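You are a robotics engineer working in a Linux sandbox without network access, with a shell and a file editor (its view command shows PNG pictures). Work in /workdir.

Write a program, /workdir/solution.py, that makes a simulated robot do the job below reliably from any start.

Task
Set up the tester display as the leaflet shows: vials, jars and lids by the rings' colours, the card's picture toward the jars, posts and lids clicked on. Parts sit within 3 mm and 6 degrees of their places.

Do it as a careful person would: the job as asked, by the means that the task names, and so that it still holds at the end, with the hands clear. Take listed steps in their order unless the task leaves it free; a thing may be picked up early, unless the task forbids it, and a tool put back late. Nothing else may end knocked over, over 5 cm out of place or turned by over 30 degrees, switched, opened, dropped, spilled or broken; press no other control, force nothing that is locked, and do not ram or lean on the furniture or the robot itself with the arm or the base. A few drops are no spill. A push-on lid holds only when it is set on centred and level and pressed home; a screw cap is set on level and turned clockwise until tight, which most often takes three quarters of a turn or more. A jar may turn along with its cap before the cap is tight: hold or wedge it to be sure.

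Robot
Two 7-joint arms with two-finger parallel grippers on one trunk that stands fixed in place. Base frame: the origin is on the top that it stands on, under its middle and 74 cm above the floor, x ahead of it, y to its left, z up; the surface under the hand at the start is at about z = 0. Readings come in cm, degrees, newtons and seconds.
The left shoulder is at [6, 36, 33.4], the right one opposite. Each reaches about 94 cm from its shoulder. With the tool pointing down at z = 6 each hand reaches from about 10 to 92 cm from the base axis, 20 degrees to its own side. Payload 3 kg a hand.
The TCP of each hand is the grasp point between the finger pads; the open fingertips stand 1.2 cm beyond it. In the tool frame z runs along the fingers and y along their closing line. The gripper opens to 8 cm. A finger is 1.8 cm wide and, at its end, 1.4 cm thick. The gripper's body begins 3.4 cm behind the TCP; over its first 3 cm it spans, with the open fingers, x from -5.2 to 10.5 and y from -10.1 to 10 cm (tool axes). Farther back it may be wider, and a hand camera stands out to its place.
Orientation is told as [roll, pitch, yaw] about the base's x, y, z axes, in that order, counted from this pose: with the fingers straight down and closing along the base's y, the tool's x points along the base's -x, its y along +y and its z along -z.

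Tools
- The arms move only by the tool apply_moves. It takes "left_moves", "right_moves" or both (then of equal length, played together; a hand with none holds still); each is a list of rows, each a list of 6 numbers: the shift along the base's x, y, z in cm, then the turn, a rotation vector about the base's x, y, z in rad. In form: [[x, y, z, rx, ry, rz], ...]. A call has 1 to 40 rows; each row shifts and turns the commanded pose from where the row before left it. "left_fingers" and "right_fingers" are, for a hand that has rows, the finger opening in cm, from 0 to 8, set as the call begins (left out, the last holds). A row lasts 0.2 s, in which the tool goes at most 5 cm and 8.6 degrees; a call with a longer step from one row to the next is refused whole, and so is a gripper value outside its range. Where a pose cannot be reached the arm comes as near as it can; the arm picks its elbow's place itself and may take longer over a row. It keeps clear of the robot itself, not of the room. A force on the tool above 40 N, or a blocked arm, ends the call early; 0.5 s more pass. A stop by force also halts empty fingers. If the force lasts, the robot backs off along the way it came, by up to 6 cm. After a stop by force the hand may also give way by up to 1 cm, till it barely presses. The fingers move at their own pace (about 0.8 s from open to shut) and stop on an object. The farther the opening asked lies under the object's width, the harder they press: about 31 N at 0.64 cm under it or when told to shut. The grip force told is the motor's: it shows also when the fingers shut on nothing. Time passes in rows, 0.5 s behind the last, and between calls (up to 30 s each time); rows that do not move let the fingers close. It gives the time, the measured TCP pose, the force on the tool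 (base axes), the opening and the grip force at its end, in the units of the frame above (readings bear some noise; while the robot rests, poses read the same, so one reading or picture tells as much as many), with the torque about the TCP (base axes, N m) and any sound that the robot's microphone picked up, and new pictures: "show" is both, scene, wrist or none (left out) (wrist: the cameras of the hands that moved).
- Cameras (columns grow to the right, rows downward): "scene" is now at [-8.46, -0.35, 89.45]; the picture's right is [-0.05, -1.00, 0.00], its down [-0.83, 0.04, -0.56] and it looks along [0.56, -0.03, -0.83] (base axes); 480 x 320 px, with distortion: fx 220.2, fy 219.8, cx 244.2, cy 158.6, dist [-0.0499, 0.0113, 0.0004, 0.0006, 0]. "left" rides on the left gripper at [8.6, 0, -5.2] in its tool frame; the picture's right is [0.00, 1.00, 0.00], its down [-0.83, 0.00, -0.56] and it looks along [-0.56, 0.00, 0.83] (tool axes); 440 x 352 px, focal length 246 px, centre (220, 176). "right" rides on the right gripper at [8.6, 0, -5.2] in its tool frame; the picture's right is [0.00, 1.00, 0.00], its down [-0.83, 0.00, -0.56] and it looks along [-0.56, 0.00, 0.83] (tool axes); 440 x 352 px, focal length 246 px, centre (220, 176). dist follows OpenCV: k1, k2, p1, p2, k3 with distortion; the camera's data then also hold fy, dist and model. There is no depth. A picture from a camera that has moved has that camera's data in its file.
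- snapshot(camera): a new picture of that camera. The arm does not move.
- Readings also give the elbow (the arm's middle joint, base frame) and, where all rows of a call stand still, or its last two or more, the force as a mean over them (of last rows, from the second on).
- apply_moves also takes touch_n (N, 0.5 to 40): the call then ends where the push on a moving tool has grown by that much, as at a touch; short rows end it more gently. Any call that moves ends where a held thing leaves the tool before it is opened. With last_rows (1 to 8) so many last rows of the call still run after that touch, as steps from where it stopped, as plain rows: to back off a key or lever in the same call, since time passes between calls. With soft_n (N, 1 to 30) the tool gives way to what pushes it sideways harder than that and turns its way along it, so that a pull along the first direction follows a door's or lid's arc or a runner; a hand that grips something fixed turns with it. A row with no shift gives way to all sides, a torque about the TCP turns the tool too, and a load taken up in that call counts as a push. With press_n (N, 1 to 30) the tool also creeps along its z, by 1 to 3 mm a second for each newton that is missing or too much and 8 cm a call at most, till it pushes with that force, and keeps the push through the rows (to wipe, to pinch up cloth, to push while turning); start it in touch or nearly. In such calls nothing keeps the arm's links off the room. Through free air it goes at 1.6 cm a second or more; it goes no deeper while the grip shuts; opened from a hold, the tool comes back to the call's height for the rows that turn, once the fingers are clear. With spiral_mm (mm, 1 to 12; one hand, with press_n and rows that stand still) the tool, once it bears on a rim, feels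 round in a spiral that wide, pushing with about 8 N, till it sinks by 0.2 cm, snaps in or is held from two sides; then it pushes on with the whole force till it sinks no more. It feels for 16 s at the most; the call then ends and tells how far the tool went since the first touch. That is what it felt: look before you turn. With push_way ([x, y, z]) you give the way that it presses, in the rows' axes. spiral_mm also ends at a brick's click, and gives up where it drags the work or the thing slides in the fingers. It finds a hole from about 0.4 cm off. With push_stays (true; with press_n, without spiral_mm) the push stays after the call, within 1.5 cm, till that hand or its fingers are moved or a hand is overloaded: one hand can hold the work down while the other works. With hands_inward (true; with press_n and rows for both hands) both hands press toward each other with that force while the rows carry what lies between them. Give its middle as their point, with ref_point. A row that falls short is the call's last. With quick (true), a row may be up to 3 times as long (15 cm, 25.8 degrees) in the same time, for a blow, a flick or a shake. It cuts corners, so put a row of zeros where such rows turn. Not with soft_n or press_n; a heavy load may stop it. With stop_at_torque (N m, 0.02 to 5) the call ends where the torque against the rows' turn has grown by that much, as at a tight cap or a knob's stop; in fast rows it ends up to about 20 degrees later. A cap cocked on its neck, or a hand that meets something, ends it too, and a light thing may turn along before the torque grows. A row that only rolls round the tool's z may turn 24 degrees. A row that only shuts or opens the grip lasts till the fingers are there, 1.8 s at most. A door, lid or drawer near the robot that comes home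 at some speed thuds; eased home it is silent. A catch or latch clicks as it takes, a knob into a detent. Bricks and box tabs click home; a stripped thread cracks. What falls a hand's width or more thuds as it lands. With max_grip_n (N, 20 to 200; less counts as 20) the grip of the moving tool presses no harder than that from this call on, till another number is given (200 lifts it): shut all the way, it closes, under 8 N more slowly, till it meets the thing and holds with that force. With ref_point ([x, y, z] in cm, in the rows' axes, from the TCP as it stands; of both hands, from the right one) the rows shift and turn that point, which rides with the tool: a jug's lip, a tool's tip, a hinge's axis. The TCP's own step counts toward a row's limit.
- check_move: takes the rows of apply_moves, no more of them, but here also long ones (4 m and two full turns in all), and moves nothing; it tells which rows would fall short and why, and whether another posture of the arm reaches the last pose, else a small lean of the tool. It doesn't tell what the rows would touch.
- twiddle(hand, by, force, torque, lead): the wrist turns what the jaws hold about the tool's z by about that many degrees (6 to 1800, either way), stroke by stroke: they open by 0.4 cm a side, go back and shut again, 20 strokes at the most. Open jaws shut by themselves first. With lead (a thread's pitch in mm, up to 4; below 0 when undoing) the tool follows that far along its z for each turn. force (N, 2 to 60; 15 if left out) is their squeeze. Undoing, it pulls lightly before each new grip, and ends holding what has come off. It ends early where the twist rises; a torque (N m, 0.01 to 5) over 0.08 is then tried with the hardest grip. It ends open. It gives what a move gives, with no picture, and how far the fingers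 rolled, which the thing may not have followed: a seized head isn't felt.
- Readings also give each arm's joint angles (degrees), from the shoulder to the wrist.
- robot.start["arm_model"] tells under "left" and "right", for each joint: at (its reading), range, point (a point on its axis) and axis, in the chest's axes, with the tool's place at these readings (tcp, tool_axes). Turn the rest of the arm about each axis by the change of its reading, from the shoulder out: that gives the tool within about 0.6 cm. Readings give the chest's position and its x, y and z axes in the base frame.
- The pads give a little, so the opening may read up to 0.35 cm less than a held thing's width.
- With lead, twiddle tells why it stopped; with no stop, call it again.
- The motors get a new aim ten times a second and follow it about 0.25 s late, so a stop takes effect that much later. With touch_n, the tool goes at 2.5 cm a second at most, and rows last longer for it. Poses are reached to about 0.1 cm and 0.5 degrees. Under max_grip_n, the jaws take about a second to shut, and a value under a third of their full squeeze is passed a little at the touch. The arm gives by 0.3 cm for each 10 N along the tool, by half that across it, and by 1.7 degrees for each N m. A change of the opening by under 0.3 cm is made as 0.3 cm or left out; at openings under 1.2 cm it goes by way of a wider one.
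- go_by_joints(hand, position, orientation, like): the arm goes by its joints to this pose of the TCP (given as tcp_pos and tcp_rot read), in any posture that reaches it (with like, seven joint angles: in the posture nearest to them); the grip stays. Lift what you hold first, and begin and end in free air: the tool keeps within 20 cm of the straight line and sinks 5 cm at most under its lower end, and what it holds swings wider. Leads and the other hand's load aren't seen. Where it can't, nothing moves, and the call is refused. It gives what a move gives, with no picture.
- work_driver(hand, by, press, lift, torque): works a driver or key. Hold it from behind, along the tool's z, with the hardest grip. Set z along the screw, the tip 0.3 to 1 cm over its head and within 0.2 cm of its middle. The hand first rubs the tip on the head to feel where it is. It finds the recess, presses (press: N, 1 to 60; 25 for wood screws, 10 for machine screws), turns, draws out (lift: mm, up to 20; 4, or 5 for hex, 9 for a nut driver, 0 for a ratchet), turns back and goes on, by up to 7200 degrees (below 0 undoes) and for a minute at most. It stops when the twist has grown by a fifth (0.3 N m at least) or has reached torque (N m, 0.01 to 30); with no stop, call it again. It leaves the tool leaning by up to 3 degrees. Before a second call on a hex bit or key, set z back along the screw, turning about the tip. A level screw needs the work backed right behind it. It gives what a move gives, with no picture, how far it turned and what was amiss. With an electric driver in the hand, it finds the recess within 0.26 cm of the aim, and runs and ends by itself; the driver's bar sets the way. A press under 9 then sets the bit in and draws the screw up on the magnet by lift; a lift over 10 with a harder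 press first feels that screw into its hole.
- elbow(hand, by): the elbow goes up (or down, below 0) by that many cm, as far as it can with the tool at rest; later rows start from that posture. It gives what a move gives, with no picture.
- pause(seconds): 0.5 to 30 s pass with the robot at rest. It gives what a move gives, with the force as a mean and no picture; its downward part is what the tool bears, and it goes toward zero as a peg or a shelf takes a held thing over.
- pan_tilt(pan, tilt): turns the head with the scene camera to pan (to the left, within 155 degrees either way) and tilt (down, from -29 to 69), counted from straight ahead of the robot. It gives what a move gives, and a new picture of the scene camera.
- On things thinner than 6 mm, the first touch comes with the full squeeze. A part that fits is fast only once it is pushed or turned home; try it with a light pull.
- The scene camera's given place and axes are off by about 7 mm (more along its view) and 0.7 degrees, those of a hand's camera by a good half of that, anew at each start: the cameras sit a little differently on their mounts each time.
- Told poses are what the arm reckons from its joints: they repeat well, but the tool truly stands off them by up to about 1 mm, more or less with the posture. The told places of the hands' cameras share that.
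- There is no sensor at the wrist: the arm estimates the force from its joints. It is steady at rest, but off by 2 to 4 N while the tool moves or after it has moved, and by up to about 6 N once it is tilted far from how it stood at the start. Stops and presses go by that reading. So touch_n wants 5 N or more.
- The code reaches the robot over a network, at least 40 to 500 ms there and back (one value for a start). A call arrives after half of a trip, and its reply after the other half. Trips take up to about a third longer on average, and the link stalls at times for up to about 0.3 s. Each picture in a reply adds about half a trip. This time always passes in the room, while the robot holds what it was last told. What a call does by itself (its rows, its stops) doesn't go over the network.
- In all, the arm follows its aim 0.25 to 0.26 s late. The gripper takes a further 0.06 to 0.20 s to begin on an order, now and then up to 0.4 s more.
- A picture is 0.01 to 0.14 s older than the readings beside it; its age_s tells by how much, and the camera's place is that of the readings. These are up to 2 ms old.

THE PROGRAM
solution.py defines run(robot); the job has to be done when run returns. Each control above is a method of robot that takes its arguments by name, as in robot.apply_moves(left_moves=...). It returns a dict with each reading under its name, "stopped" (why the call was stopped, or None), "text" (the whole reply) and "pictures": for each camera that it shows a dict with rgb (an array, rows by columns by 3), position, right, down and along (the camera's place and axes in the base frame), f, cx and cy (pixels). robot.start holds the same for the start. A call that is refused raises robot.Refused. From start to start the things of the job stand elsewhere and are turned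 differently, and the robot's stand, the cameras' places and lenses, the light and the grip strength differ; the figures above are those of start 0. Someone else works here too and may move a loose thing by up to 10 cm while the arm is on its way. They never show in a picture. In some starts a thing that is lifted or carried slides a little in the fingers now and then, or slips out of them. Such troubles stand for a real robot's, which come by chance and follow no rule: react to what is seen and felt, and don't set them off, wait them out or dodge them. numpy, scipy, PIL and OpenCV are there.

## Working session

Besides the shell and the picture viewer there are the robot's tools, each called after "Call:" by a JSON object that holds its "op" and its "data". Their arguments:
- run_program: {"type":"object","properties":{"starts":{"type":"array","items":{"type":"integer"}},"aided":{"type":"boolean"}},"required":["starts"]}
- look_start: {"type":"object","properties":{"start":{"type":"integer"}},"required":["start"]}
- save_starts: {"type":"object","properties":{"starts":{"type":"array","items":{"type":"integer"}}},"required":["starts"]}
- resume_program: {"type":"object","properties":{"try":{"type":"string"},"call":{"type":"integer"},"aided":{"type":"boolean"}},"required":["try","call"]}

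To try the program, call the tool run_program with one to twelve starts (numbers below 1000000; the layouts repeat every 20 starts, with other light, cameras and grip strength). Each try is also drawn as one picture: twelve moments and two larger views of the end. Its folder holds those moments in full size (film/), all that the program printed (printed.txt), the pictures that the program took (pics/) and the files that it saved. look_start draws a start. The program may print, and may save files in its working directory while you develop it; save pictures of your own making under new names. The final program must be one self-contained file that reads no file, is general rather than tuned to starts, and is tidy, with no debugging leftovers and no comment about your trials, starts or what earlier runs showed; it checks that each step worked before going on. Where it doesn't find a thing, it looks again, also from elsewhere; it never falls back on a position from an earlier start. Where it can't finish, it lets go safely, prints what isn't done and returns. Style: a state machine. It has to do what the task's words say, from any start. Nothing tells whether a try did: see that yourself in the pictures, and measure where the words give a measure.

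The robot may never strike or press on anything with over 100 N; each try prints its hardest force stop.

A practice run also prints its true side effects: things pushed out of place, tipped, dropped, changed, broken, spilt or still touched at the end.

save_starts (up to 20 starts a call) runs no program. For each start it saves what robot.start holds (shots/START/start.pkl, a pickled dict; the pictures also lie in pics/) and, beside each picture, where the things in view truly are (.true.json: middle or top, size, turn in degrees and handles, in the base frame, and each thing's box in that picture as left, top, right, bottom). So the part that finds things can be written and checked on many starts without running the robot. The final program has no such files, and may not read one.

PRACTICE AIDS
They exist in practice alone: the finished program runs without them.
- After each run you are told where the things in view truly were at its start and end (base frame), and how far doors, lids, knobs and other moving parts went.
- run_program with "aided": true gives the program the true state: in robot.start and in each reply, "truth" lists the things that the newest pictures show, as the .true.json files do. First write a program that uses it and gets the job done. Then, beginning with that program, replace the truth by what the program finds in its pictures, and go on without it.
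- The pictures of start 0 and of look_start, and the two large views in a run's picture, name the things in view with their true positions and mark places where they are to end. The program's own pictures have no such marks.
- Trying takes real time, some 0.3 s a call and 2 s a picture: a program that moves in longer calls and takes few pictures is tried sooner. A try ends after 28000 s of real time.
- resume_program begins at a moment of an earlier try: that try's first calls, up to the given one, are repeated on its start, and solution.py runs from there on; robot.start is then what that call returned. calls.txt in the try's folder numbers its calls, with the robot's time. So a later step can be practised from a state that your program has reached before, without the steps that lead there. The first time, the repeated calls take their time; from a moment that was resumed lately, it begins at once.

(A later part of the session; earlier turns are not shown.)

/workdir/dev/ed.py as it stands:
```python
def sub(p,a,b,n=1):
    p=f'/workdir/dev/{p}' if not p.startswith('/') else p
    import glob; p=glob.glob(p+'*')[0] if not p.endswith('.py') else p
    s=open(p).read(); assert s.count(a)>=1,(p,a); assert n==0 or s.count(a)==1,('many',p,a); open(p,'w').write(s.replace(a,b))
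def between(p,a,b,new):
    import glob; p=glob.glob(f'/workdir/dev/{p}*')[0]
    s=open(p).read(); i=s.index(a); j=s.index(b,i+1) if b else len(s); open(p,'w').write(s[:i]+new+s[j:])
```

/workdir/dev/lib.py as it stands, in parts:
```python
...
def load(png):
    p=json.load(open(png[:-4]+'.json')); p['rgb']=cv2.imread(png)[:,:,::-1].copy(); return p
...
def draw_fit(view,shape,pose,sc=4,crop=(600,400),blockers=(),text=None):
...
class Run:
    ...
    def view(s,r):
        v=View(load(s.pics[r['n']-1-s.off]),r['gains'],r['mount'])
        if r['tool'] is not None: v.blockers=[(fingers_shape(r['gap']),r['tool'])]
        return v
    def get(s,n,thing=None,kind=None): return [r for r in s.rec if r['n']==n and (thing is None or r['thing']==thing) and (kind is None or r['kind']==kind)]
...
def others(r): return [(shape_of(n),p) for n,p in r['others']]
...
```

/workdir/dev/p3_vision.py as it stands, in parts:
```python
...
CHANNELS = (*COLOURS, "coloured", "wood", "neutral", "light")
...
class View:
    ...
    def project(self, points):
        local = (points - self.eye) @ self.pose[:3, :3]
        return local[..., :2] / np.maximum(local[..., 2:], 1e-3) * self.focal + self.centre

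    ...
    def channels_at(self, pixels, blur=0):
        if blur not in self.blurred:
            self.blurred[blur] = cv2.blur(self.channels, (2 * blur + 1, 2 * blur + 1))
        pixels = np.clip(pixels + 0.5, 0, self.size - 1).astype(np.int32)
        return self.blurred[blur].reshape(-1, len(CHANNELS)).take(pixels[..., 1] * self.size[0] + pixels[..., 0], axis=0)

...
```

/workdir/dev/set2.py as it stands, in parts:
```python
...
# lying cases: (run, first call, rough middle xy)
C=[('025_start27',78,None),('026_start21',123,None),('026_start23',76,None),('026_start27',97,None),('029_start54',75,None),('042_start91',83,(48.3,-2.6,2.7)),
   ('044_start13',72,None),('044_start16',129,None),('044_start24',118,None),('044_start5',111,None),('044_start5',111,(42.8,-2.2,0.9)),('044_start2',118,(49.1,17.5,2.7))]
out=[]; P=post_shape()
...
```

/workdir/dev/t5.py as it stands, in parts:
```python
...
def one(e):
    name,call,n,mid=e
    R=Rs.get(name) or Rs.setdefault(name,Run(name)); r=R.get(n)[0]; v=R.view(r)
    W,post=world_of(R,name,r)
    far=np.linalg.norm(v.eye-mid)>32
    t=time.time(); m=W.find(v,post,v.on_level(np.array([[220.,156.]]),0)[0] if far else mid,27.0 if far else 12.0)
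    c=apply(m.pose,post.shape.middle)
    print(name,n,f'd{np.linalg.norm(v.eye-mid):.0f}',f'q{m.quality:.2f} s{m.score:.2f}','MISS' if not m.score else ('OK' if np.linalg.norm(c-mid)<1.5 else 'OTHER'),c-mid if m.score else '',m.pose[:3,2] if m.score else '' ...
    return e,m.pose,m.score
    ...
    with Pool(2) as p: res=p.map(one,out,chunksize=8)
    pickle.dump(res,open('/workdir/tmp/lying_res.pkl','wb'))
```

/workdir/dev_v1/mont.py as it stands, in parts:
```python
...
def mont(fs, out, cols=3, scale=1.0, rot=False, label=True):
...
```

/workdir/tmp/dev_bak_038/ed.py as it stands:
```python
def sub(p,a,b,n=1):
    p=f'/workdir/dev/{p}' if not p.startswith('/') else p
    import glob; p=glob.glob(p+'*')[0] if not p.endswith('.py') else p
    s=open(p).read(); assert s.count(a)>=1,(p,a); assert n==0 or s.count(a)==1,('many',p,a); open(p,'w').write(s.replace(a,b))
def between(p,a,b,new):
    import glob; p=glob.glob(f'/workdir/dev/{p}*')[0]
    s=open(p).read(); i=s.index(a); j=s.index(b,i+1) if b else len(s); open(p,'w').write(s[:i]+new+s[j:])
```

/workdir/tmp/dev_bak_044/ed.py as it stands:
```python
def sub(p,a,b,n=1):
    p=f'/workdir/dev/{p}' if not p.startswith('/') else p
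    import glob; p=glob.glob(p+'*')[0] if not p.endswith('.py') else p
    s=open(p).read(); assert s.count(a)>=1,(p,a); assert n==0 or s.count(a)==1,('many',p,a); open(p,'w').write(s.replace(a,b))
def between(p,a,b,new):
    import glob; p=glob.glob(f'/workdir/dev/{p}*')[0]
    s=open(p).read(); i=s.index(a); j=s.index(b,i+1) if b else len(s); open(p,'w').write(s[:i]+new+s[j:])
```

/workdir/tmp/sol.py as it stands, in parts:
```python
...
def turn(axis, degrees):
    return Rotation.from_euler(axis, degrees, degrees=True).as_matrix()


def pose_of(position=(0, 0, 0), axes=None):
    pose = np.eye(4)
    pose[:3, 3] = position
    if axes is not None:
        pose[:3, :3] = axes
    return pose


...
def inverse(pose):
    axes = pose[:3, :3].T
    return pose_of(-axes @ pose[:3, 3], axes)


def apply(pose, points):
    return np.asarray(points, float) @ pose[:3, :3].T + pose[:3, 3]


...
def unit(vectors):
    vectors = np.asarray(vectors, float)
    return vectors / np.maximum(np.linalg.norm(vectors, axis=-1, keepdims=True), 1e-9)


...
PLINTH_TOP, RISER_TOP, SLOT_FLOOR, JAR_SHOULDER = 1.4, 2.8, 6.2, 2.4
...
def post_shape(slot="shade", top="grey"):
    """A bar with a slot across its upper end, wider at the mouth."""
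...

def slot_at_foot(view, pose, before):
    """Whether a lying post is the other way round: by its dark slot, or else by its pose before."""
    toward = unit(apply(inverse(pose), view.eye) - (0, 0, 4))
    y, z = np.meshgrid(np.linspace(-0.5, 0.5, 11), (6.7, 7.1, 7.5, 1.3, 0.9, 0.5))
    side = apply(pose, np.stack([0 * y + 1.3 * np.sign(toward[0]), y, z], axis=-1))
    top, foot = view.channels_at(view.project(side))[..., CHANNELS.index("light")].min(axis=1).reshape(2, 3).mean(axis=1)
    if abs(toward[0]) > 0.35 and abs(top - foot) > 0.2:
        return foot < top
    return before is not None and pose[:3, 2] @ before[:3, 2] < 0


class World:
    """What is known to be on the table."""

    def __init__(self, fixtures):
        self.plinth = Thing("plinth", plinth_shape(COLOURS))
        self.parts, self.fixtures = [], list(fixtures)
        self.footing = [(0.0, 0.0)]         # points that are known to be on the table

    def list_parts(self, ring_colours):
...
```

View /workdir/tmp/a.png

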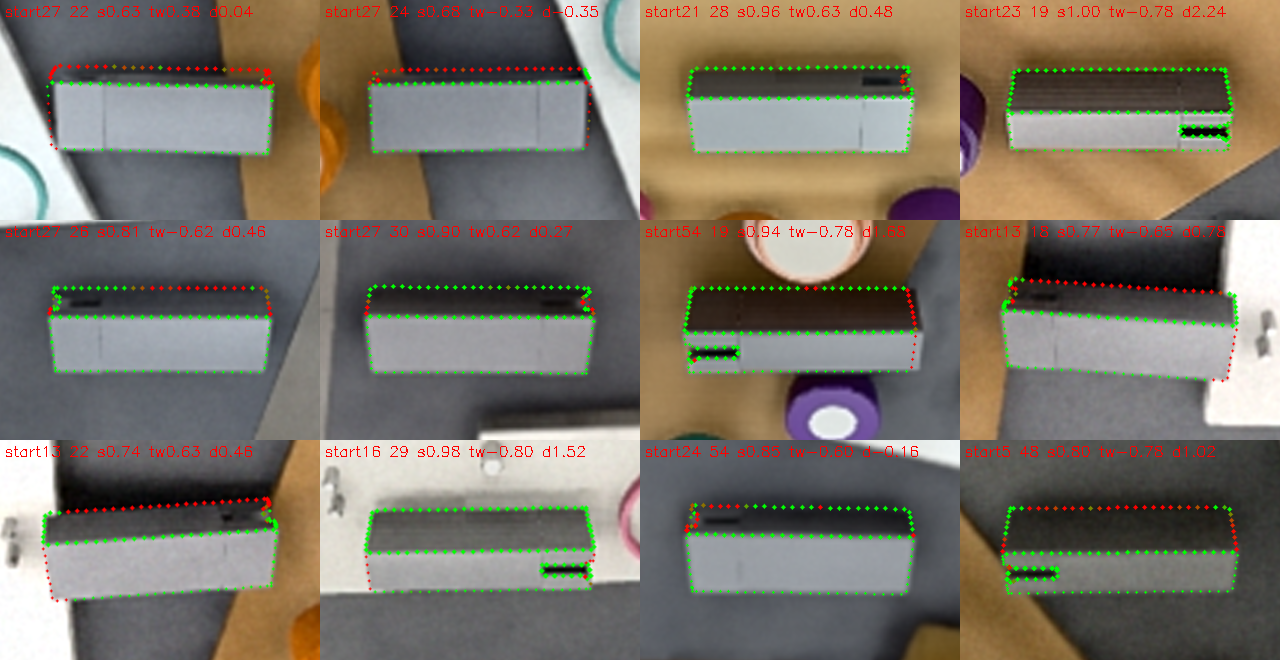

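```bash
cd /workdir/dev && cat > t6.py <<'EOF'
from lib import *
res=pickle.load(open('/workdir/tmp/lying_res.pkl','rb')); P=post_shape()
T={'025_start27':(0,-1),'026_start21':(1,0),'026_start23':(1,1),'026_start27':(-1,0),'029_start54':(0,1),'044_start13':(0,1),'044_start16':(0,1),'044_start24':(-1,0),'044_start5':(0,-1),'042_start91':(1,0),'044_start2':(0,-1)}
def slit(v,pose):
    toward = unit(apply(inverse(pose), v.eye) - (0, 0, 4))
    y, z = np.meshgrid(np.linspace(-0.75, 0.75, 16), (6.5, 6.9, 7.3))
    side = apply(pose, np.stack([0 * y + 1.3 * np.sign(toward[0]), y, z], axis=-1))
    light = v.channels_at(v.project(side))[..., CHANNELS.index("light")].mean(axis=0)
    return (np.minimum(light[:-8],light[8:])-light[4:-4]).max(), ((light[:-8]+light[8:])/2-light[4:-4]).max()
def seam(v,pose):
    toward = unit(apply(inverse(pose), v.eye) - (0, 0, 4))
    z, x = np.meshgrid(np.linspace(5.5, 6.9, 15), np.linspace(-0.9,0.9,13))
    side = apply(pose, np.stack([x,0 * x + 0.9 * np.sign(toward[1]), z], axis=-1))
    light = v.channels_at(v.project(side))[..., CHANNELS.index("light")].mean(axis=0)
    return ((light[:-4]+light[4:])/2-light[2:-2]).max()
Rs={}
for (name,call,n,mid),pose,s in res:
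    if not s or np.linalg.norm(apply(pose,P.middle)-mid)>1.5 or mid[0]==42.8: continue
    R=Rs.get(name) or Rs.setdefault(name,Run(name)); r=R.get(n)[0]; v=R.view(r)
    F=pose_of(2*P.middle,turn('y',180))
    if pose[:2,2]@T[name]<0: pose=pose@F
    tw=unit(apply(inverse(pose), v.eye) - (0, 0, 4))
    print(name,n,r['state'][:7],f'd{np.linalg.norm(v.eye-mid):.0f}',np.abs(tw[:2]),'slit',np.array(slit(v,pose)),np.array(slit(v,pose@F)),f'seam {seam(v,pose):.3f} {seam(v,pose@F):.3f}')
EOF
python3 t6.py
```

```text
025_start27 18 find_pa d38 [0.06 0.99] slit [0.   0.07] [-0.04  0.08] seam 0.019 0.003
025_start27 20 find_pa d39 [0.11 0.99] slit [0.   0.11] [0.   0.12] seam 0.023 0.004
025_start27 22 size_up d29 [0.38 0.92] slit [0.06 0.17] [0.1  0.18] seam 0.070 0.003
025_start27 23 find_pa d38 [0.06 0.98] slit [0.   0.03] [-0.01  0.01] seam 0.021 0.003
025_start27 24 size_up d29 [0.33 0.94] slit [-0.11  0.29] [-0.01  0.12] seam 0.064 0.004
025_start27 25 approac d18 [0.02 0.77] slit [-0.01  0.01] [-0.    0.03] seam 0.028 0.002
025_start27 26 approac d14 [0.03 0.43] slit [-0.05 -0.  ] [-0.05  0.01] seam 0.002 0.003
026_start21 27 find_pa d40 [0.34 0.92] slit [0.03 0.07] [0.   0.11] seam 0.002 0.002
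026_start21 28 size_up d28 [0.63 0.77] slit [0.47 0.58] [0.05 0.13] seam 0.053 0.002
026_start21 29 approac d18 [0.01 0.73] slit [-0.02  0.08] [-0.    0.01] seam 0.138 0.003
026_start21 30 approac d14 [0.03 0.39] slit [-0.1   0.22] [-0.02  0.02] seam 0.023 0.001
026_start23 18 find_pa d42 [0.88 0.24] slit [1.06 1.09] [-0.    0.01] seam 0.040 0.025
026_start23 19 size_up d28 [0.78 0.62] slit [2.24 2.25] [-0.02  0.01] seam 0.015 0.013
026_start23 20 approac d22 [1.   0.06] slit [1.6  1.61] [0.01 0.02] seam 0.040 0.022
026_start27 26 size_up d28 [0.62 0.79] slit [0.21 0.36] [-0.05  0.06] seam 0.044 0.006
026_start27 27 approac d18 [0.04 0.72] slit [0.05 0.13] [-0.    0.03] seam 0.011 0.003
026_start27 29 find_pa d38 [0.12 0.98] slit [0.07 0.15] [0.   0.09] seam 0.004 0.003
026_start27 30 size_up d28 [0.62 0.78] slit [0.21 0.45] [0.02 0.12] seam 0.020 0.003
026_start27 31 approac d21 [0.06 1.  ] slit [0.01 0.05] [0. 0.] seam 0.009 0.003
026_start27 32 approac d13 [0.06 1.  ] slit [0.05 0.08] [-0.01  0.05] seam 0.079 0.002
029_start54 18 find_pa d39 [0.9  0.26] slit [1. 1.] [0.01 0.01] seam 0.023 0.023
029_start54 19 size_up d26 [0.78 0.63] slit [1.73 1.74] [-0.02  0.  ] seam 0.038 0.022
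029_start54 20 approac d17 [0.74 0.01] slit [2.37 2.38] [-0.    0.01] seam 0.006 0.009
042_start91 20 find_pa d39 [0.27 0.94] slit [0.03 0.07] [0.03 0.1 ] seam 0.015 0.002
042_start91 28 find_pa d46 [0.68 0.72] slit [0.51 0.56] [0.07 0.11] seam 0.003 0.003
044_start13 17 find_pa d38 [0.15 0.92] slit [-0.04  0.09] [0.02 0.14] seam 0.003 0.006
044_start13 18 size_up d27 [0.65 0.76] slit [0.29 0.42] [-0.08  0.07] seam 0.037 0.004
044_start13 19 find_pa d37 [0.17 0.97] slit [0.13 0.23] [0.   0.22] seam 0.004 0.006
044_start13 21 find_pa d38 [0.05 0.99] slit [0. 0.] [0.06 0.09] seam 0.027 0.002
044_start13 22 size_up d27 [0.63 0.78] slit [0.1  0.21] [-0.03  0.05] seam 0.024 0.005
044_start13 23 find_st d40 [0.27 0.86] slit [-0.01  0.1 ] [-0.08  0.09] seam 0.005 0.004
044_start16 28 find_pa d36 [0.97 0.15] slit [0.72 0.77] [0.01 0.01] seam 0.014 0.011
044_start16 29 size_up d27 [0.8  0.61] slit [1.54 1.54] [0.   0.02] seam 0.009 0.011
044_start16 30 find_st d36 [0.96 0.18] slit [1.38 1.43] [-0.05 -0.  ] seam 0.015 0.007
044_start16 31 approac d19 [0.73 0.  ] slit [2.19 2.21] [0. 0.] seam 0.004 0.008
044_start24 26 find_pa d37 [0.05 1.  ] slit [-0.01 -0.  ] [0. 0.] seam 0.002 0.003
044_start24 42 find_pa d38 [0.27 0.96] slit [-0.04  0.09] [0.03 0.12] seam 0.015 0.002
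044_start24 46 find_pa d43 [0.46 0.89] slit [0.01 0.28] [0.05 0.24] seam 0.004 0.004
044_start24 54 size_up d27 [0.6 0.8] slit [0.52 0.61] [0.04 0.25] seam 0.021 0.001
044_start24 55 find_st d39 [0.37 0.92] slit [0.26 0.45] [0.08 0.27] seam 0.034 0.003
044_start24 56 approac d18 [0.02 0.93] slit [-0.01 -0.  ] [-0.08  0.03] seam 0.023 0.004
044_start24 57 approac d11 [0.02 0.79] slit [0.01 0.01] [-0.07  0.01] seam 0.007 0.006
044_start5 24 find_pa d37 [0.95 0.31] slit [1.6  1.64] [-0.02 -0.01] seam 0.038 0.017
044_start5 27 find_pa d39 [0.95 0.15] slit [0.97 0.99] [-0.    0.01] seam 0.120 0.030
044_start5 34 find_pa d41 [0.91 0.42] slit [1.09 1.13] [-0.01  0.02] seam 0.036 0.034
044_start5 36 find_pa d37 [0.95 0.31] slit [1.54 1.55] [-0.01 -0.01] seam 0.048 0.030
044_start5 39 find_pa d39 [0.95 0.16] slit [0.97 1.  ] [-0.  0.] seam 0.040 0.038
044_start5 46 find_pa d40 [0.9  0.43] slit [1.17 1.2 ] [-0.02  0.01] seam 0.032 0.016
044_start5 47 find_pa d43 [0.85 0.44] slit [0.65 0.71] [-0.03 -0.  ] seam 0.019 0.026
044_start5 48 size_up d27 [0.78 0.63] slit [0.98 1.03] [0.   0.02] seam 0.040 0.022
044_start2 28 find_pa d36 [0.98 0.18] slit [0.47 0.51] [0.   0.01] seam 0.015 0.033
```

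```bash
cd /workdir/dev && cat > e1.py <<'EOF'
from ed import *
between('p5','def slot_at_foot(','class World','''def slot_at_foot(view, pose, before):
    """Whether a lying post is the other way round: by the dark lines at its slot, or else by its pose before."""
    x, y = np.sign(apply(inverse(pose), view.eye)[:2])
    across, along = np.meshgrid(np.linspace(-0.7, 0.7, 15), np.linspace(-1, 1, 13))
    slit = np.stack([0 * along + 1.3 * x, across, 6.9 + 0.4 * along], axis=-1)
    seam = np.stack([0.9 * along, 0 * along + 0.9 * y, SLOT_FLOOR + across], axis=-1)

    def darkness(points, width):
        light = view.channels_at(view.project(apply(pose, points)))[..., CHANNELS.index("light")].mean(axis=0)
        return max(0.0, (np.minimum(light[:-2 * width], light[2 * width:]) - light[width:-width]).max())

    top, foot = (darkness(slit * [1, 1, sense] + [0, 0, end], 4) + 10 * darkness(seam * [1, 1, sense] + [0, 0, end], 2)
                 for sense, end in ((1, 0), (-1, 8)))
    if abs(top - foot) > 0.12:
        return foot > top
    return before is not None and pose[:3, 2] @ before[:3, 2] < 0


''')
EOF
python3 e1.py; cat > t6.py <<'EOF'
from lib import *
res=pickle.load(open('/workdir/tmp/lying_res.pkl','rb')); P=post_shape()
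T={'025_start27':(0,-1),'026_start21':(1,0),'026_start23':(1,1),'026_start27':(-1,0),'029_start54':(0,1),'044_start13':(0,1),'044_start16':(0,1),'044_start24':(-1,0),'044_start5':(0,-1),'042_start91':(1,0),'044_start2':(0,-1)}
Rs={}; import collections; C=collections.Counter()
for (name,call,n,mid),pose,s in res:
    if not s or np.linalg.norm(apply(pose,P.middle)-mid)>1.5 or mid[0]==42.8: continue
    R=Rs.get(name) or Rs.setdefault(name,Run(name)); r=R.get(n)[0]; v=R.view(r)
    F=pose_of(2*P.middle,turn('y',180))
    if pose[:2,2]@T[name]<0: pose=pose@F
    a,b=slot_at_foot(v,pose,pose),slot_at_foot(v,pose,pose@F)
    k='right' if not a and not b else 'wrong' if a and b else 'undecided'
    C[r['state'],k]+=1
    if k=='wrong' or (k!='right' and r['state']=='size_up'): print(name,n,k)
print(C)
EOF
python3 t6.py; grep -n "TROUBLE\|detour\|== " ../runs/044_start5/log.txt | cut -c1-140 | awk '/1069s/{f=1} f' | head -40; ls ../runs/044_start5/*.pkl ../runs/044_start24/*.pkl | xargs -n1 basename | tr '\n' ' '
```

```text
Counter({('find_parts', 'right'): 17, ('size_up', 'right'): 12, ('approach', 'right'): 7, ('find_parts', 'undecided'): 7, ('approach', 'undecided'): 5, ('find_stopover', 'right'): 2, ('find_stopover', 'undecided'): 1})
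398:[214  1069s r1954] == choose_part post 
400:[214  1069s r1954] == size_up post 
407:[219  1101s r1973] == approach post 
409:[219  1101s r1973] == find_stopover post 
577:[224  1111s r2002]   detour post 29 spots (63.90,-1.37,1.34) y152.7 t90.0 16.7s
578:[224  1111s r2002] == approach post 
590:[230  1141s r2039] == grasp post 
595:[234  1164s r2052] == carry post 
602:[240  1180s r2071] == choose_part post 
604:[240  1180s r2071] == size_up post 
610:[244  1186s r2085] == approach post 
624:[251  1207s r2117] !! TROUBLE approach post it is not where it was
625:[251  1207s r2117] == recover post 
628:[253  1228s r2129] == choose_part post 
629:[253  1228s r2129] == find_parts post 
637:[256  1234s r2227] == choose_part post 
639:[256  1234s r2227] == size_up post 
646:[261  1275s r2262] == approach post 
656:[266  1297s r2282] !! TROUBLE approach post no grip is free and in reach
657:[266  1297s r2282] == recover post 
660:[268  1308s r2288] == choose_part post 
662:[268  1308s r2289] == size_up post 
667:[271  1312s r2303] == approach post 
675:[275  1330s r2314] !! TROUBLE approach post no grip is free and in reach
676:[275  1330s r2314] == recover post 
679:[277  1335s r2317] == choose_part post 
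681:[277  1335s r2317] == size_up post 
687:[281  1344s r2334] == approach post 
697:[286  1365s r2354] !! TROUBLE approach post no grip is free and in reach
698:[286  1365s r2354] == recover post 
701:[288  1375s r2361] == choose_part post 
703:[288  1375s r2361] == size_up post 
708:[291  1380s r2376] !! TROUBLE size_up post it is not where it was
709:[291  1380s r2376] == recover post 
712:[293  1393s r2384] == choose_part post 
713:[293  1393s r2384] == find_parts post 
722:[297  1400s r2493] == choose_part post 
724:[297  1400s r2493] == size_up post 
730:[301  1437s r2524] == approach post 
739:[306  1458s r2537] !! TROUBLE approach post no grip is free and in reach
err.pkl rec.pkl state_0036.pkl state_0060.pkl state_0072.pkl state_0075.pkl state_0079.pkl state_0103.pkl state_0115.pkl state_0118.pkl state_0154.pkl state_0158.pkl state_0160.pkl state_0178.pkl state_0183.pkl state_0185.pkl state_0234.pkl state_0258.pkl state_0266.pkl state_0268.pkl state_0275.pkl state_0277.pkl state_0284.pkl state_0286.pkl state_0293.pkl state_0295.pkl state_0302.pkl state_0304.pkl state_0316.pkl state_0319.pkl err.pkl rec.pkl state_0037.pkl state_0066.pkl state_0079.pkl state_0082.pkl state_0085.pkl state_0094.pkl state_0096.pkl state_0108.pkl state_0111.pkl state_0162.pkl state_0214.pkl state_0240.pkl state_0251.pkl state_0253.pkl state_0256.pkl state_0266.pkl state_0268.pkl state_0275.pkl state_0277.pkl state_0286.pkl state_0288.pkl state_0291.pkl state_0293.pkl state_0297.pkl state_0306.pkl state_0308.pkl state_0315.pkl state_0317.pkl 
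```

```bash
cd /workdir/dev && sed -n 578,700p ../runs/044_start5/log.txt | cut -c1-175 | grep -v "apply\|go_by" | head -90
```

```text
[224  1111s r2002] == approach post 
[224  1111s r2003]   plan post (57.97,-1.92,1.30) y-14.1 t89.4 ('left', (6.0, 1.8, 0, 0, 90, 0.35, 1.5), -117, 63, np.float64(3.84)) 0.2s
[228  1139s r2019]     pic 50 left
[228  1139s r2019]   match 50 post q0.86 v1.00 (57.93,-2.04,0.87) y32.0 t86.7 d [-0.04 -0.11 -0.43]
[228  1139s r2020]   plan post (57.98,-1.96,1.16) y7.8 t88.3 ('left', (6.0, 1.8, 0, 0, 90, 0.35, 1.5), -118, 63, np.float64(3.9)) 0.1s
[230  1141s r2021]     pic 51 left
[230  1141s r2021]   match 51 post q0.74 v1.00 (58.00,-1.91,1.24) y34.2 t89.4 d [0.02 0.05 0.08]
[230  1141s r2039]   find 51 post q0.74 v1.00 (58.00,-1.91,1.24) y33.9 t89.4
[230  1141s r2039] == grasp post 
[234  1164s r2052] == carry post 
[240  1180s r2071] == choose_part post 
[240  1180s r2071]   plan post (63.90,-1.37,1.34) y152.7 t90.0 ('left', (6.0, 1.8, 0, 0, 48, 0.35, 1.0), 63, 176, np.float64(2.51)) 0.2s
[240  1180s r2071] == size_up post 
[244  1186s r2076]     pic 52 left
[244  1186s r2085]   find 52 post q0.74 v1.00 (63.61,-1.12,1.81) y-82.1 t81.4
[244  1186s r2085] == approach post 
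[244  1186s r2085]   plan post (63.61,-1.12,1.81) y-82.1 t81.4 ('left', (6.2, 1.8, 0.0, 0.0, 30, 0.0, 0.8), 71, 176, np.float64(2.24)) 0.2s
[248  1201s r2095]     pic 53 left
[248  1201s r2095]   match 53 post q0.26 v1.00 (64.05,-1.21,1.37) y-77.2 t81.9 d [ 0.44 -0.09 -0.43]
[248  1201s r2097]   find 53 post q0.97 v1.00 (64.02,-1.31,1.34) y-93.0 t90.5
[248  1201s r2097]   plan post (64.02,-1.31,1.34) y87.0 t90.5 ('left', (6.0, 1.8, 0, 0, 48, 0.35, 1.0), 63, 176, np.float64(2.31)) 0.1s
[251  1207s r2101]     pic 54 left
[251  1207s r2101]   match 54 post q0.11 v1.00 (64.35,-1.24,1.08) y56.6 t92.9 d [ 0.33  0.07 -0.26]
[251  1207s r2117]   find 54 post q0.00 v0.00 
[251  1207s r2117] !! TROUBLE approach post it is not where it was
[251  1207s r2117] == recover post 
[253  1228s r2129] == choose_part post 
[253  1228s r2129] == find_parts post 
[256  1234s r2133]     pic 55 left
[256  1234s r2157]   find 55 post q0.78 v0.91 (43.78,-6.15,1.22) y-164.6 t93.6
[256  1234s r2180]   find 55 post q0.71 v1.00 (67.24,4.66,1.37) y-26.4 t89.9
[256  1234s r2203]   find 55 post q0.80 v0.90 (43.83,-6.13,1.29) y16.8 t95.3
[256  1234s r2227]   find 55 post q0.74 v1.00 (67.30,4.60,1.43) y-38.2 t91.5
[256  1234s r2227] == choose_part post 
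[256  1234s r2227]   plan post (43.78,-6.15,1.22) y15.4 t93.6 None 0.1s
[256  1234s r2227] == size_up post 
[261  1275s r2251]     pic 56 right
[261  1275s r2262]   find 56 post q0.74 v0.99 (44.02,-6.07,1.32) y-166.4 t91.4
[261  1275s r2262] == approach post 
[261  1275s r2263]   plan post (44.02,-6.07,1.32) y13.6 t91.4 ('left', (6.0, 2.6, 0, 90, -70, 0.72, 1.1), -76, 86, np.float64(7.29)) 0.2s
[266  1297s r2276]     pic 57 left
[266  1297s r2276]   match 57 post q0.78 v0.65 (43.50,-6.25,0.84) y12.1 t91.1 d [-0.52 -0.18 -0.49]
[266  1297s r2282]   find 57 post q0.94 v0.89 (43.48,-6.23,0.85) y-168.0 t90.9
[266  1297s r2282]   plan post (43.48,-6.23,0.85) y12.0 t90.9 None 0.1s
[266  1297s r2282] !! TROUBLE approach post no grip is free and in reach
[266  1297s r2282] == recover post 
[268  1308s r2288] == choose_part post 
[268  1308s r2289]   plan post (43.48,-6.23,0.85) y12.0 t90.9 None 0.1s
[268  1308s r2289] == size_up post 
[271  1312s r2292]     pic 58 left
[271  1312s r2303]   find 58 post q0.79 v1.00 (43.46,-6.07,1.05) y-168.0 t90.4
[271  1312s r2303] == approach post 
[271  1312s r2303]   plan post (43.46,-6.07,1.05) y12.0 t90.4 ('left', (6.0, 2.6, 0, 90, -70, 0.72, 1.1), -78, 86, np.float64(8.44)) 0.2s
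[275  1330s r2314]     pic 59 left
[275  1330s r2314]   match 59 post q0.83 v0.62 (43.54,-6.22,0.77) y12.1 t91.0 d [ 0.07 -0.15 -0.28]
[275  1330s r2314]   plan post (43.52,-6.10,0.89) y12.1 t90.9 None 0.1s
[275  1330s r2314] !! TROUBLE approach post no grip is free and in reach
[275  1330s r2314] == recover post 
[277  1335s r2317] == choose_part post 
[277  1335s r2317]   plan post (43.52,-6.10,0.89) y12.1 t90.9 None 0.1s
[277  1335s r2317] == size_up post 
[281  1344s r2323]     pic 60 right
[281  1344s r2334]   find 60 post q0.76 v0.99 (44.04,-6.07,1.39) y-166.2 t91.6
[281  1344s r2334] == approach post 
[281  1344s r2334]   plan post (44.04,-6.07,1.39) y13.8 t91.6 ('left', (6.0, 2.6, 0, 90, -70, 0.72, 1.1), -76, 86, np.float64(10.39)) 0.2s
[286  1365s r2348]     pic 61 left
[286  1365s r2349]   match 61 post q0.69 v0.70 (43.61,-6.45,1.29) y12.2 t96.0 d [-0.43 -0.38 -0.1 ]
[286  1365s r2354]   find 61 post q0.93 v0.89 (43.57,-6.26,0.85) y-167.9 t91.0
[286  1365s r2354]   plan post (43.57,-6.26,0.85) y12.1 t91.0 None 0.1s
[286  1365s r2354] !! TROUBLE approach post no grip is free and in reach
[286  1365s r2354] == recover post 
```

```bash
cd /workdir/dev && python3 - <<'EOF'
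from lib import *
R=Run('044_start5'); ims=[]
for n in (52,53,54,55,57,58):
    rs=R.get(n,'post')
    r=[x for x in rs if x['target']][-1] if rs else None
    ims.append(draw_fit(R.view(r),post_shape(),r['pose'],1,None,others(r),f"{n} q{r['q']:.2f}") if r else cv2.imread(R.pics[n-1]))
mont(ims,'/workdir/tmp/a.png',3)
EOF
```

```text
(no output)
```

View /workdir/tmp/a.png

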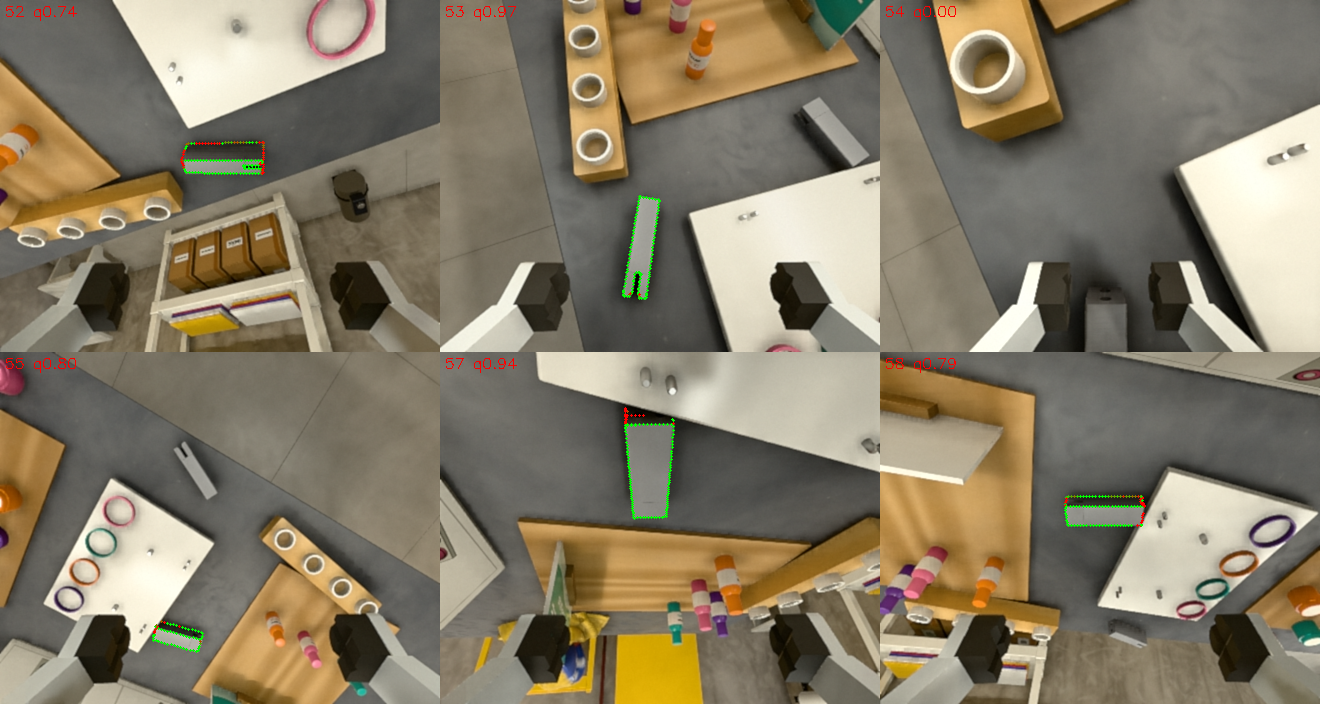

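```bash
cd /workdir/dev && sed -n 595,624p ../runs/044_start5/log.txt | cut -c1-185 | grep "apply\|go_by\|pic"; echo; grep -n "detour\|TROUBLE\|== " ../runs/044_start24/log.txt | cut -c1-150 | awk '/971s/{f=1} f' | grep -v "choose\|recover"; tail -45 ../runs/044_start24/log.txt | grep -v END | cut -c1-220; cat p4_arm.py
```

```text
[235  1165s r2054]     apply l 2  [55.21, -7.21, 9.72] [-1.7, -1.1, -117.2] F [3.9, 1.0, 0.0] g 1.79 J [41, 37, 0, 102, 2, 43, -78] ez 53.8  
[236  1171s r2061]     apply l 23  [66.76, 4.01, 9.82] [-2.5, 0.0, 62.8] F [5.3, 0.0, 0.8] g 1.79 J [56, 46, -33, 95, 33, 46, 72] ez 50.4  
[237  1173s r2063]     apply l 8 {'touch_n': 15} [66.75, 3.93, 6.12] [-2.5, -0.1, 62.9] F [2.9, 1.4, -0.9] g 1.79 J [55, 50, -31, 94, 34, 43, 71] ez 48.39  
[238  1178s r2069]     apply l 23 {'touch_n': 7.0} [66.81, 4.02, 1.66] [-2.4, -0.1, 62.9] F [3.8, 2.5, 1.2] g 1.79 J [54, 55, -29, 92, 37, 41, 70] ez 45.59 STOP stopped in row 21 (left 
[239  1179s r2070]     apply l 1 {'left_fingers': 4.4} [66.8, 4.02, 1.65] [-2.4, -0.1, 62.9] F [3.5, 2.1, 0.9] g 4.39 J [54, 55, -29, 92, 37, 41, 70] ez 45.59  
[240  1180s r2071]     apply l 5  [66.72, 4.0, 9.71] [-2.4, -0.1, 62.9] F [3.0, 1.2, 1.3] g 4.39 J [56, 46, -33, 95, 33, 46, 72] ez 50.3  
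[241  1182s r2073]     apply l 7  [66.76, 4.03, 34.05] [-2.4, -0.1, 62.9] F [1.1, -0.3, 1.8] g 4.39 J [61, 29, -42, 86, 20, 71, 79] ez 58.09  
[242  1185s r2074]     go_by l 0  [59.3, 5.55, 34.04] [0.1, -7.9, -27.4] F [3.4, 0.4, -2.1] g 4.39 J [31, 7, -1, 111, 0, 55, 3] ez 63.79  
[243  1186s r2075]     apply l 4 {'left_fingers': 8.0} [59.25, 5.49, 18.89] [0.1, -7.9, -27.3] F [0.9, 2.5, 0.7] g 8.01 J [30, 18, 0, 119, -1, 35, 3] ez 60.79  
[244  1186s r2076]     pic 52 left
[245  1198s r2092]     apply l 4  [59.22, 5.54, 34.03] [0.1, -7.9, -27.3] F [2.0, 2.1, -1.0] g 8.01 J [30, 7, 0, 111, -1, 55, 3] ez 63.79  
[246  1200s r2093]     go_by l 0  [65.73, 4.68, 34.05] [7.1, 51.2, 76.2] F [3.5, 1.4, 2.4] g 8.01 J [16, 26, -2, 88, 52, 81, 71] ez 58.1  
[247  1201s r2094]     apply l 5 {'left_fingers': 8.0} [65.77, 4.67, 14.39] [6.9, 51.4, 76.0] F [4.6, 1.4, 1.0] g 8.01 J [16, 41, 0, 92, 56, 69, 57] ez 51.69  
[248  1201s r2095]     pic 53 left
[249  1205s r2099]     apply l 3  [66.77, 4.0, 14.4] [-0.5, 42.4, 62.4] F [4.3, 2.5, 0.9] g 8.01 J [20, 42, -2, 88, 48, 67, 55] ez 51.28  
[250  1207s r2101]     apply l 7 {'left_fingers': 3.1} [66.72, 4.03, 4.84] [-0.1, 42.7, 62.6] F [3.3, 2.1, 0.6] g 3.07 J [19, 53, 0, 84, 49, 62, 50] ez 46.01  
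[251  1207s r2101]     pic 54 left

407:[234   971s r1553] == size_up post 
413:[238  1007s r1570] == approach post 
415:[238  1007s r1570] == find_stopover post 
534:[243  1018s r1584]   detour post 15 spots (34.08,-5.89,0.91) y153.0 t90.0 4.9s
535:[243  1018s r1584] == approach post 
546:[249  1035s r1593] == grasp post 
550:[252  1040s r1597] == carry post 
559:[258  1054s r1610] == size_up post 
565:[262  1062s r1616] == approach post 
567:[262  1062s r1616] == find_stopover post 
771:[266  1072s r1635]   detour post 22 spots False 13.5s
772:[266  1072s r1635] !! TROUBLE find_stopover post no grip is free and in reach
778:[268  1089s r1642] == size_up post 
783:[271  1096s r1648] == approach post 
785:[271  1096s r1648] == find_stopover post 
988:[275  1105s r1667]   detour post 22 spots False 13.3s
989:[275  1105s r1667] !! TROUBLE find_stopover post no grip is free and in reach
995:[277  1122s r1675] == size_up post 
1000:[280  1126s r1679] == approach post 
1002:[280  1126s r1679] == find_stopover post 
1161:[284  1134s r1702]   detour post 21 spots False 10.1s
1162:[284  1134s r1702] !! TROUBLE find_stopover post no grip is free and in reach
1168:[286  1155s r1712] == size_up post 
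1173:[289  1160s r1717] == approach post 
1175:[289  1160s r1717] == find_stopover post 
1404:[293  1167s r1736]   detour post 25 spots False 14.2s
1405:[293  1167s r1736] !! TROUBLE find_stopover post no grip is free and in reach
1411:[295  1184s r1745] == size_up post 
1416:[298  1191s r1749] == approach post 
1418:[298  1191s r1750] == find_stopover post 
1616:[302  1202s r1777]   detour post 23 spots False 13.1s
1617:[302  1202s r1777] !! TROUBLE find_stopover post no grip is free and in reach
1623:[304  1226s r1789] == size_up post 
1628:[307  1230s r1793] == approach post 
1639:[313  1241s r1801] == grasp post 
1643:[316  1247s r1805] !! TROUBLE grasp post the right hand was stopped: stopped in row 4 (right hand): the held thing left the tool; the commanded p
1649:[319  1254s r1809] == finish post 
[304  1226s r1789] == size_up post 
[305  1228s r1791]     go_by r 0  [42.45, -5.52, 34.0] [0.0, -8.0, 153.3] F [-0.2, -0.5, -0.3] g 7.96 J [36, -11, 1, 129, 8, 66, -120] ez 66.0  
[306  1230s r1792]     apply r 4 {'right_fingers': 8.0} [42.54, -5.49, 18.45] [-0.1, -8.0, 153.4] F [0.4, -0.2, -0.8] g 7.96 J [36, 3, 2, 139, 11, 42, -123] ez 64.61  
[307  1230s r1792]     pic 68 right
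[307  1230s r1793]   find 68 post q0.91 v1.00 (34.26,-5.90,0.96) y153.8 t90.5
[307  1230s r1793] == approach post 
[307  1230s r1793]   plan post (34.26,-5.90,0.96) y-26.2 t90.5 ('right', (6.0, 2.6, 0, 90, 48, 0.72, 1.0), 64, 80, np.float64(5.6)) 0.2s
[308  1233s r1795]     apply r 4  [42.39, -5.56, 33.97] [0.0, -8.0, 153.4] F [0.6, -0.5, 0.0] g 7.96 J [35, -11, 2, 129, 8, 66, -120] ez 66.01  
[309  1237s r1797]     go_by r 0  [36.9, -0.48, 33.99] [-1.9, 42.4, 62.4] F [1.2, -1.0, 0.1] g 7.96 J [53, 14, 0, 99, -9, 109, -10] ez 62.19  
[310  1239s r1798]     apply r 6 {'right_fingers': 8.0} [36.89, -0.53, 11.87] [-1.8, 42.5, 62.5] F [1.0, -1.1, 0.4] g 7.96 J [53, 30, 0, 110, -8, 82, -6] ez 56.83  
[311  1239s r1799]     pic 69 right
[311  1239s r1799]   match 69 post q1.00 v1.00 (34.20,-5.79,0.94) y-26.5 t90.1 d [-0.07  0.1  -0.02]
[311  1239s r1799]   plan post (34.23,-5.84,0.92) y-26.4 t90.2 ('right', (6.0, 2.6, 0, 90, 48, 0.72, 1.0), 64, 80, np.float64(5.66)) 0.1s
[312  1241s r1800]     apply r 6 {'right_fingers': 3.9000000000000004} [36.93, -0.47, 4.0] [-0.9, 42.2, 63.1] F [0.9, -0.5, -0.1] g 3.96 J [52, 39, 0, 108, -9, 75, -6] ez 52.92  
[313  1241s r1801]     pic 70 right
[313  1241s r1801]   match 70 post q0.93 v1.00 (34.22,-5.79,0.89) y-26.4 t89.5 d [-0.01  0.05 -0.03]
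[313  1241s r1801] == grasp post 
[314  1244s r1802]     apply r 5 {'touch_n': 9} [36.9, -0.42, 1.59] [0.0, 42.0, 63.7] F [0.4, -1.3, 0.9] g 3.96 J [52, 42, 0, 107, -8, 73, -6] ez 51.48  
[315  1245s r1803]     apply r 1 {'right_fingers': 0.0} [36.88, -0.42, 1.57] [0.0, 42.0, 63.7] F [0.4, -1.1, 0.8] g 2.6 J [52, 42, 0, 107, -8, 73, -6] ez 51.48  
[316  1247s r1805]     apply r 4  [36.89, -0.41, 4.57] [0.0, 42.0, 63.7] F [0.6, -0.4, 1.6] g 0.0 J [52, 38, 1, 108, -8, 75, -6] ez 53.3 STOP stopped in row 4 (right hand): the held thing left the tool; the commanded pos
[316  1247s r1805] !! TROUBLE grasp post the right hand was stopped: stopped in row 4 (right hand): the held thing left the tool; the commanded pose is now the measured one
[316  1247s r1805] == recover post h2.48 off [-11.88   6.02]
[317  1248s r1806]     apply r 1  [36.89, -0.41, 4.56] [0.0, 42.0, 63.7] F [0.6, -0.4, 1.6] g 0.0 J [52, 38, 1, 108, -8, 75, -6] ez 53.2  
[318  1250s r1807]     apply r 1 {'right_fingers': 0.6} [36.89, -0.41, 4.55] [0.0, 42.0, 63.7] F [0.6, -0.4, 1.6] g 0.6 J [52, 38, 1, 108, -8, 75, -6] ez 53.2  
[319  1254s r1809]     apply r 15  [36.91, -0.4, 34.0] [0.0, 41.9, 63.7] F [1.1, -1.3, -1.2] g 0.6 J [50, 13, 3, 99, -8, 109, -10] ez 62.18  
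[319  1254s r1809] == choose_part post 
[319  1254s r1809] == finish post 
[320  1257s r1811]     go_by r 0  [42.01, -61.29, 41.98] [0.0, 0.0, -34.8] F [0.5, 0.2, 0.0] g 0.6 J [-34, -22, -1, 128, 0, 73, 0] ez 65.79  


# ------------------------------------------------------------------------------------- arms

FLYING_HEIGHT = 34.0                # above everything on the table
PARTS_HEIGHT = 19.0                 # above the parts and the display
STILL = np.zeros((1, 6))


class Trouble(Exception):
    """A step did not work out."""


def heading_of(tool):
    return float(np.degrees(np.arctan2(-tool[0, 1], tool[1, 1])))


def apart(tool, other):
    """How far two tool poses lie apart, a turn counting as it does 10 cm off its axis."""
    twist = twist_between(tool, other)
    return np.linalg.norm(twist[:3]) + 10 * np.linalg.norm(twist[3:])


def backed_off(tool, distance):
    return shifted(tool, -distance * tool[:3, 2])


class Arm:
    """One arm: its kinematics, its latest readings and its plain moves."""

    def __init__(self, robot, name):
        self.robot, self.name = robot, name
        model = robot.start["arm_model"][name]
        chest = pose_of(robot.start["chest position"], np.array(robot.start["chest axes"]).T)
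        self.zero, self.limits = np.array(model["at"]), np.array(model["range"])
        self.axes, self.points = unit(model["axis"]) @ chest[:3, :3].T, apply(chest, model["point"])
        self.tool = chest @ pose_of(model["tcp"], Rotation.from_matrix(np.array(model["tool_axes"]).T).as_matrix())
        self.shoulder = self.points[1]
        self.gains, self.mount = np.ones(3), np.eye(4)
        self.other = None
        self.held = self.hold = None        # the thing in the fingers, and its pose in the tool's frame
        self.parked = self.heard_click = False
        self.read(robot.start)
        self.aim = self.pose                # the commanded pose, which the tool follows within a dead band

    def read(self, reply):
        def reading(key):
            return np.array(reply[f"{self.name}_{key}"], float)

        self.pose = pose_of(reading("tcp_pos"), turn("xyz", reading("tcp_rot")) @ TOOL_DOWN)
        self.joints, self.gap = reading("joint angles"), float(reading("finger_gap"))
        self.heard_click |= any(sound in str(reply.get("heard")) for sound in ("snap", "click"))
        if self.held:
            self.held.pose = self.pose @ self.hold
        return reply

    def forward(self, joints):
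        """The tool's pose at these joint angles, and each joint's axis and a point on it."""
        moved, axes, points = np.eye(4), [], []
        for axis, point, angle in zip(self.axes, self.points, np.radians(joints - self.zero)):
            axes.append(moved[:3, :3] @ axis)
            points.append(apply(moved, point))
            spin = cv2.Rodrigues(axis * angle)[0]
            moved = moved @ pose_of(point - spin @ point, spin)
        return moved @ self.tool, np.array(axes), np.array(points)

    def bearing_of(self, tool):
        wrist = apply(tool, (0, 0, -20)) - self.shoulder
        return float(np.degrees(np.arctan2(wrist[1], wrist[0])))

    def solve(self, goal):
        """The joint angles that reach a tool pose with the elbow up, or None."""
        joints = np.array([self.bearing_of(goal) * self.axes[0, 2], 15, 0, 115, 0, 55, 0])
        joints[6] = (heading_of(goal) - heading_of(self.forward(joints)[0])) * np.sign(self.axes[6, 2])
        moving = [0, 1, 3, 4, 5, 6]
        for _ in range(20):
            tool, axes, points = self.forward(joints)
            error = twist_between(tool, goal) * [1, 1, 1, 30, 30, 30]
            if np.abs(error).max() < 0.1:
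                joints[6] = wrap(joints[6] - self.limits[6].mean()) + self.limits[6].mean()
                return joints if self.leeway(joints) > 0 else None
            jacobian = np.hstack([np.cross(axes, tool[:3, 3] - points), 30 * axes])[moving].T
            step = np.linalg.solve(jacobian.T @ jacobian + np.eye(6), jacobian.T @ error)
            joints[moving] += np.degrees(step) / max(1.0, np.abs(step).max() / 0.5)
        return None

    def leeway(self, joints):
        """By how many degrees a posture stays off the joints' limits, the stretched arm and the overturned wrist."""
        return min((joints - self.limits[:, 0]).min() - 3, (self.limits[:, 1] - joints).min() - 3,
                   joints[3] - 35, 122 - abs(joints[4]))

    def swing(self, start, goal):
        """The change of heading from the tool's present pose to a goal that keeps the wrist in range."""
        change, joints = wrap(heading_of(goal) - heading_of(start)), self.solve(goal)
        if joints is None:
            return change
        likely = self.bearing_of(goal) - self.bearing_of(start) + (joints[6] - self.joints[6]) * np.sign(self.axes[6, 2])
        return likely + wrap(change - likely)

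    def line(self, start, goal, step=4.0, angle=8.0):
        """Tool poses from `start` to `goal`, at most `step` cm and `angle` degrees apart."""
        swing = self.swing(start, goal)
        rest = twist_between(start, pose_of(goal[:3, 3], turn("z", -swing) @ goal[:3, :3]))
        count = int(max(np.linalg.norm(rest[:3]) / step, (abs(swing) + np.degrees(np.linalg.norm(rest[3:]))) / angle)) + 1
        return [nudged(nudged(start, share * rest), [0, 0, 0, 0, 0, share * np.radians(swing)])
                for share in np.linspace(0, 1, count + 1)]

    def play(self, rows, fingers=None, **options):
        if fingers is not None:
            options[f"{self.name}_fingers"] = float(np.clip(fingers, 0, 8))
        self.parked = False
        for first in range(0, len(rows), 40):
            batch = np.array(rows[first:first + 40])
            reply = self.read(self.robot.apply_moves(**{f"{self.name}_moves": batch.tolist()}, **options))
            for row in batch:
                self.aim = nudged(self.aim, row)
            if reply["stopped"] or "press_n" in options or self.miss(self.aim) > 0.5:
                self.aim = self.pose
                break
        return reply

    def steer(self, goal, step=4.0, **options):
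        poses = self.line(self.aim, goal, step)
        return self.play([twist_between(*pair) for pair in zip(poses, poses[1:])], **options)

    def miss(self, goal):
        return apart(self.pose, goal)

    def glide(self, goal, step=4.0, **options):
        """Goes straight to a pose through free air."""
        for _ in range(2):
            reply = self.steer(goal, step, **options)
            if reply["stopped"]:
                raise Trouble(f"the {self.name} hand was stopped: {reply['stopped']}")
            if self.miss(goal) < 0.5:
                return
        raise Trouble(f"the {self.name} hand does not reach its goal")

    def rise(self, height, step=4.0):
        """Goes up to a height, straight for as long as it is among the parts."""
        if self.pose[2, 3] < height - 0.5:
            goal = self.within_reach(self.aim, height)
            if self.pose[2, 3] < PARTS_HEIGHT < height and self.miss(raised(goal, self.pose[2, 3])) > 1.0:
                self.glide(self.within_reach(self.aim, PARTS_HEIGHT), step)
            self.glide(goal, step)

    def within_reach(self, tool, height):
        """The tool pose at another height, drawn off the other shoulder and into the arm's range if need be."""
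        away = (tool[:3, 3] - self.shoulder * [1, -1, 1]) * [1, 1, 0]
        tool = shifted(raised(tool, height), (height > PARTS_HEIGHT) * max(0.0, 28 - np.linalg.norm(away)) * unit(away))
        outward = (tool[:3, 3] - self.shoulder) * [1, 1, 0]
        poses = [shifted(tool, share * (55 * unit(outward) - outward)) for share in np.linspace(0, 0.6, 7)]
        return next((pose for pose in poses if self.solve(pose) is not None), tool)

    def go_by_joints(self, goal, joints):
        orientation = Rotation.from_matrix(goal[:3, :3] @ TOOL_DOWN).as_euler("xyz", degrees=True)
        self.read(self.robot.go_by_joints(hand=self.name, position=goal[:3, 3].tolist(),
                                          orientation=orientation.tolist(), like=joints.tolist()))
        self.aim, self.parked = goal if self.miss(goal) < 0.5 else self.pose, False

    def fly(self, goal):
        """Takes the empty hand over everything to above a goal, and the elbow up; a refused swing goes in two."""
        self.rise(FLYING_HEIGHT)
        for spin in np.radians([0, 15, -15]):       # the wrist's range ends a little differently up there
            above = self.within_reach(nudged(goal, [0, 0, 0, 0, 0, spin]), max(FLYING_HEIGHT, goal[2, 3]))
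            joints = self.solve(above)
            if joints is not None:
                break
        else:
            raise Trouble(f"the {self.name} hand has no posture for its goal")
        try:
            self.go_by_joints(above, joints)
        except self.robot.Refused:
            halfway = (self.joints + joints) / 2
            self.go_by_joints(self.within_reach(self.forward(halfway)[0], FLYING_HEIGHT + 4), halfway)
            self.glide(above)

    def park(self):
        """Swings the arm out to its own side."""
        if not self.parked:
            bearing = 35 * np.sign(self.shoulder[1])
            place = self.shoulder * [1, 1, 0] + turn("z", bearing) @ [44, 0, 42]
            self.fly(pose_of(place, tool_axes(bearing)))
            self.parked = True

    def set_fingers(self, opening):
        self.play(STILL, fingers=opening)

    def touch_down(self, goal, newtons=7.0, step=0.25):
        """Goes toward a pose until it touches something; tells whether it did."""
        return bool(self.steer(goal, step, touch_n=newtons)["stopped"])

    def lower(self, goal):
        """Goes down to a pose through air that should be free, ready to stop at a touch."""
        self.glide(goal, step=0.5, touch_n=15)

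    def press(self, newtons, seconds, **options):
        """Keeps up a downward push of that strength."""
        self.play(STILL.repeat(round(5 * seconds), axis=0), press_n=newtons, push_way=[0, 0, -1], **options)

    def picture(self):
        return self.robot.snapshot(camera=self.name)["pictures"][self.name]

    def view(self, picture=None):
        view = View(picture or self.picture(), self.gains, self.mount)
        view.blockers = [(fingers_shape(self.gap), self.pose)]
        return view
```

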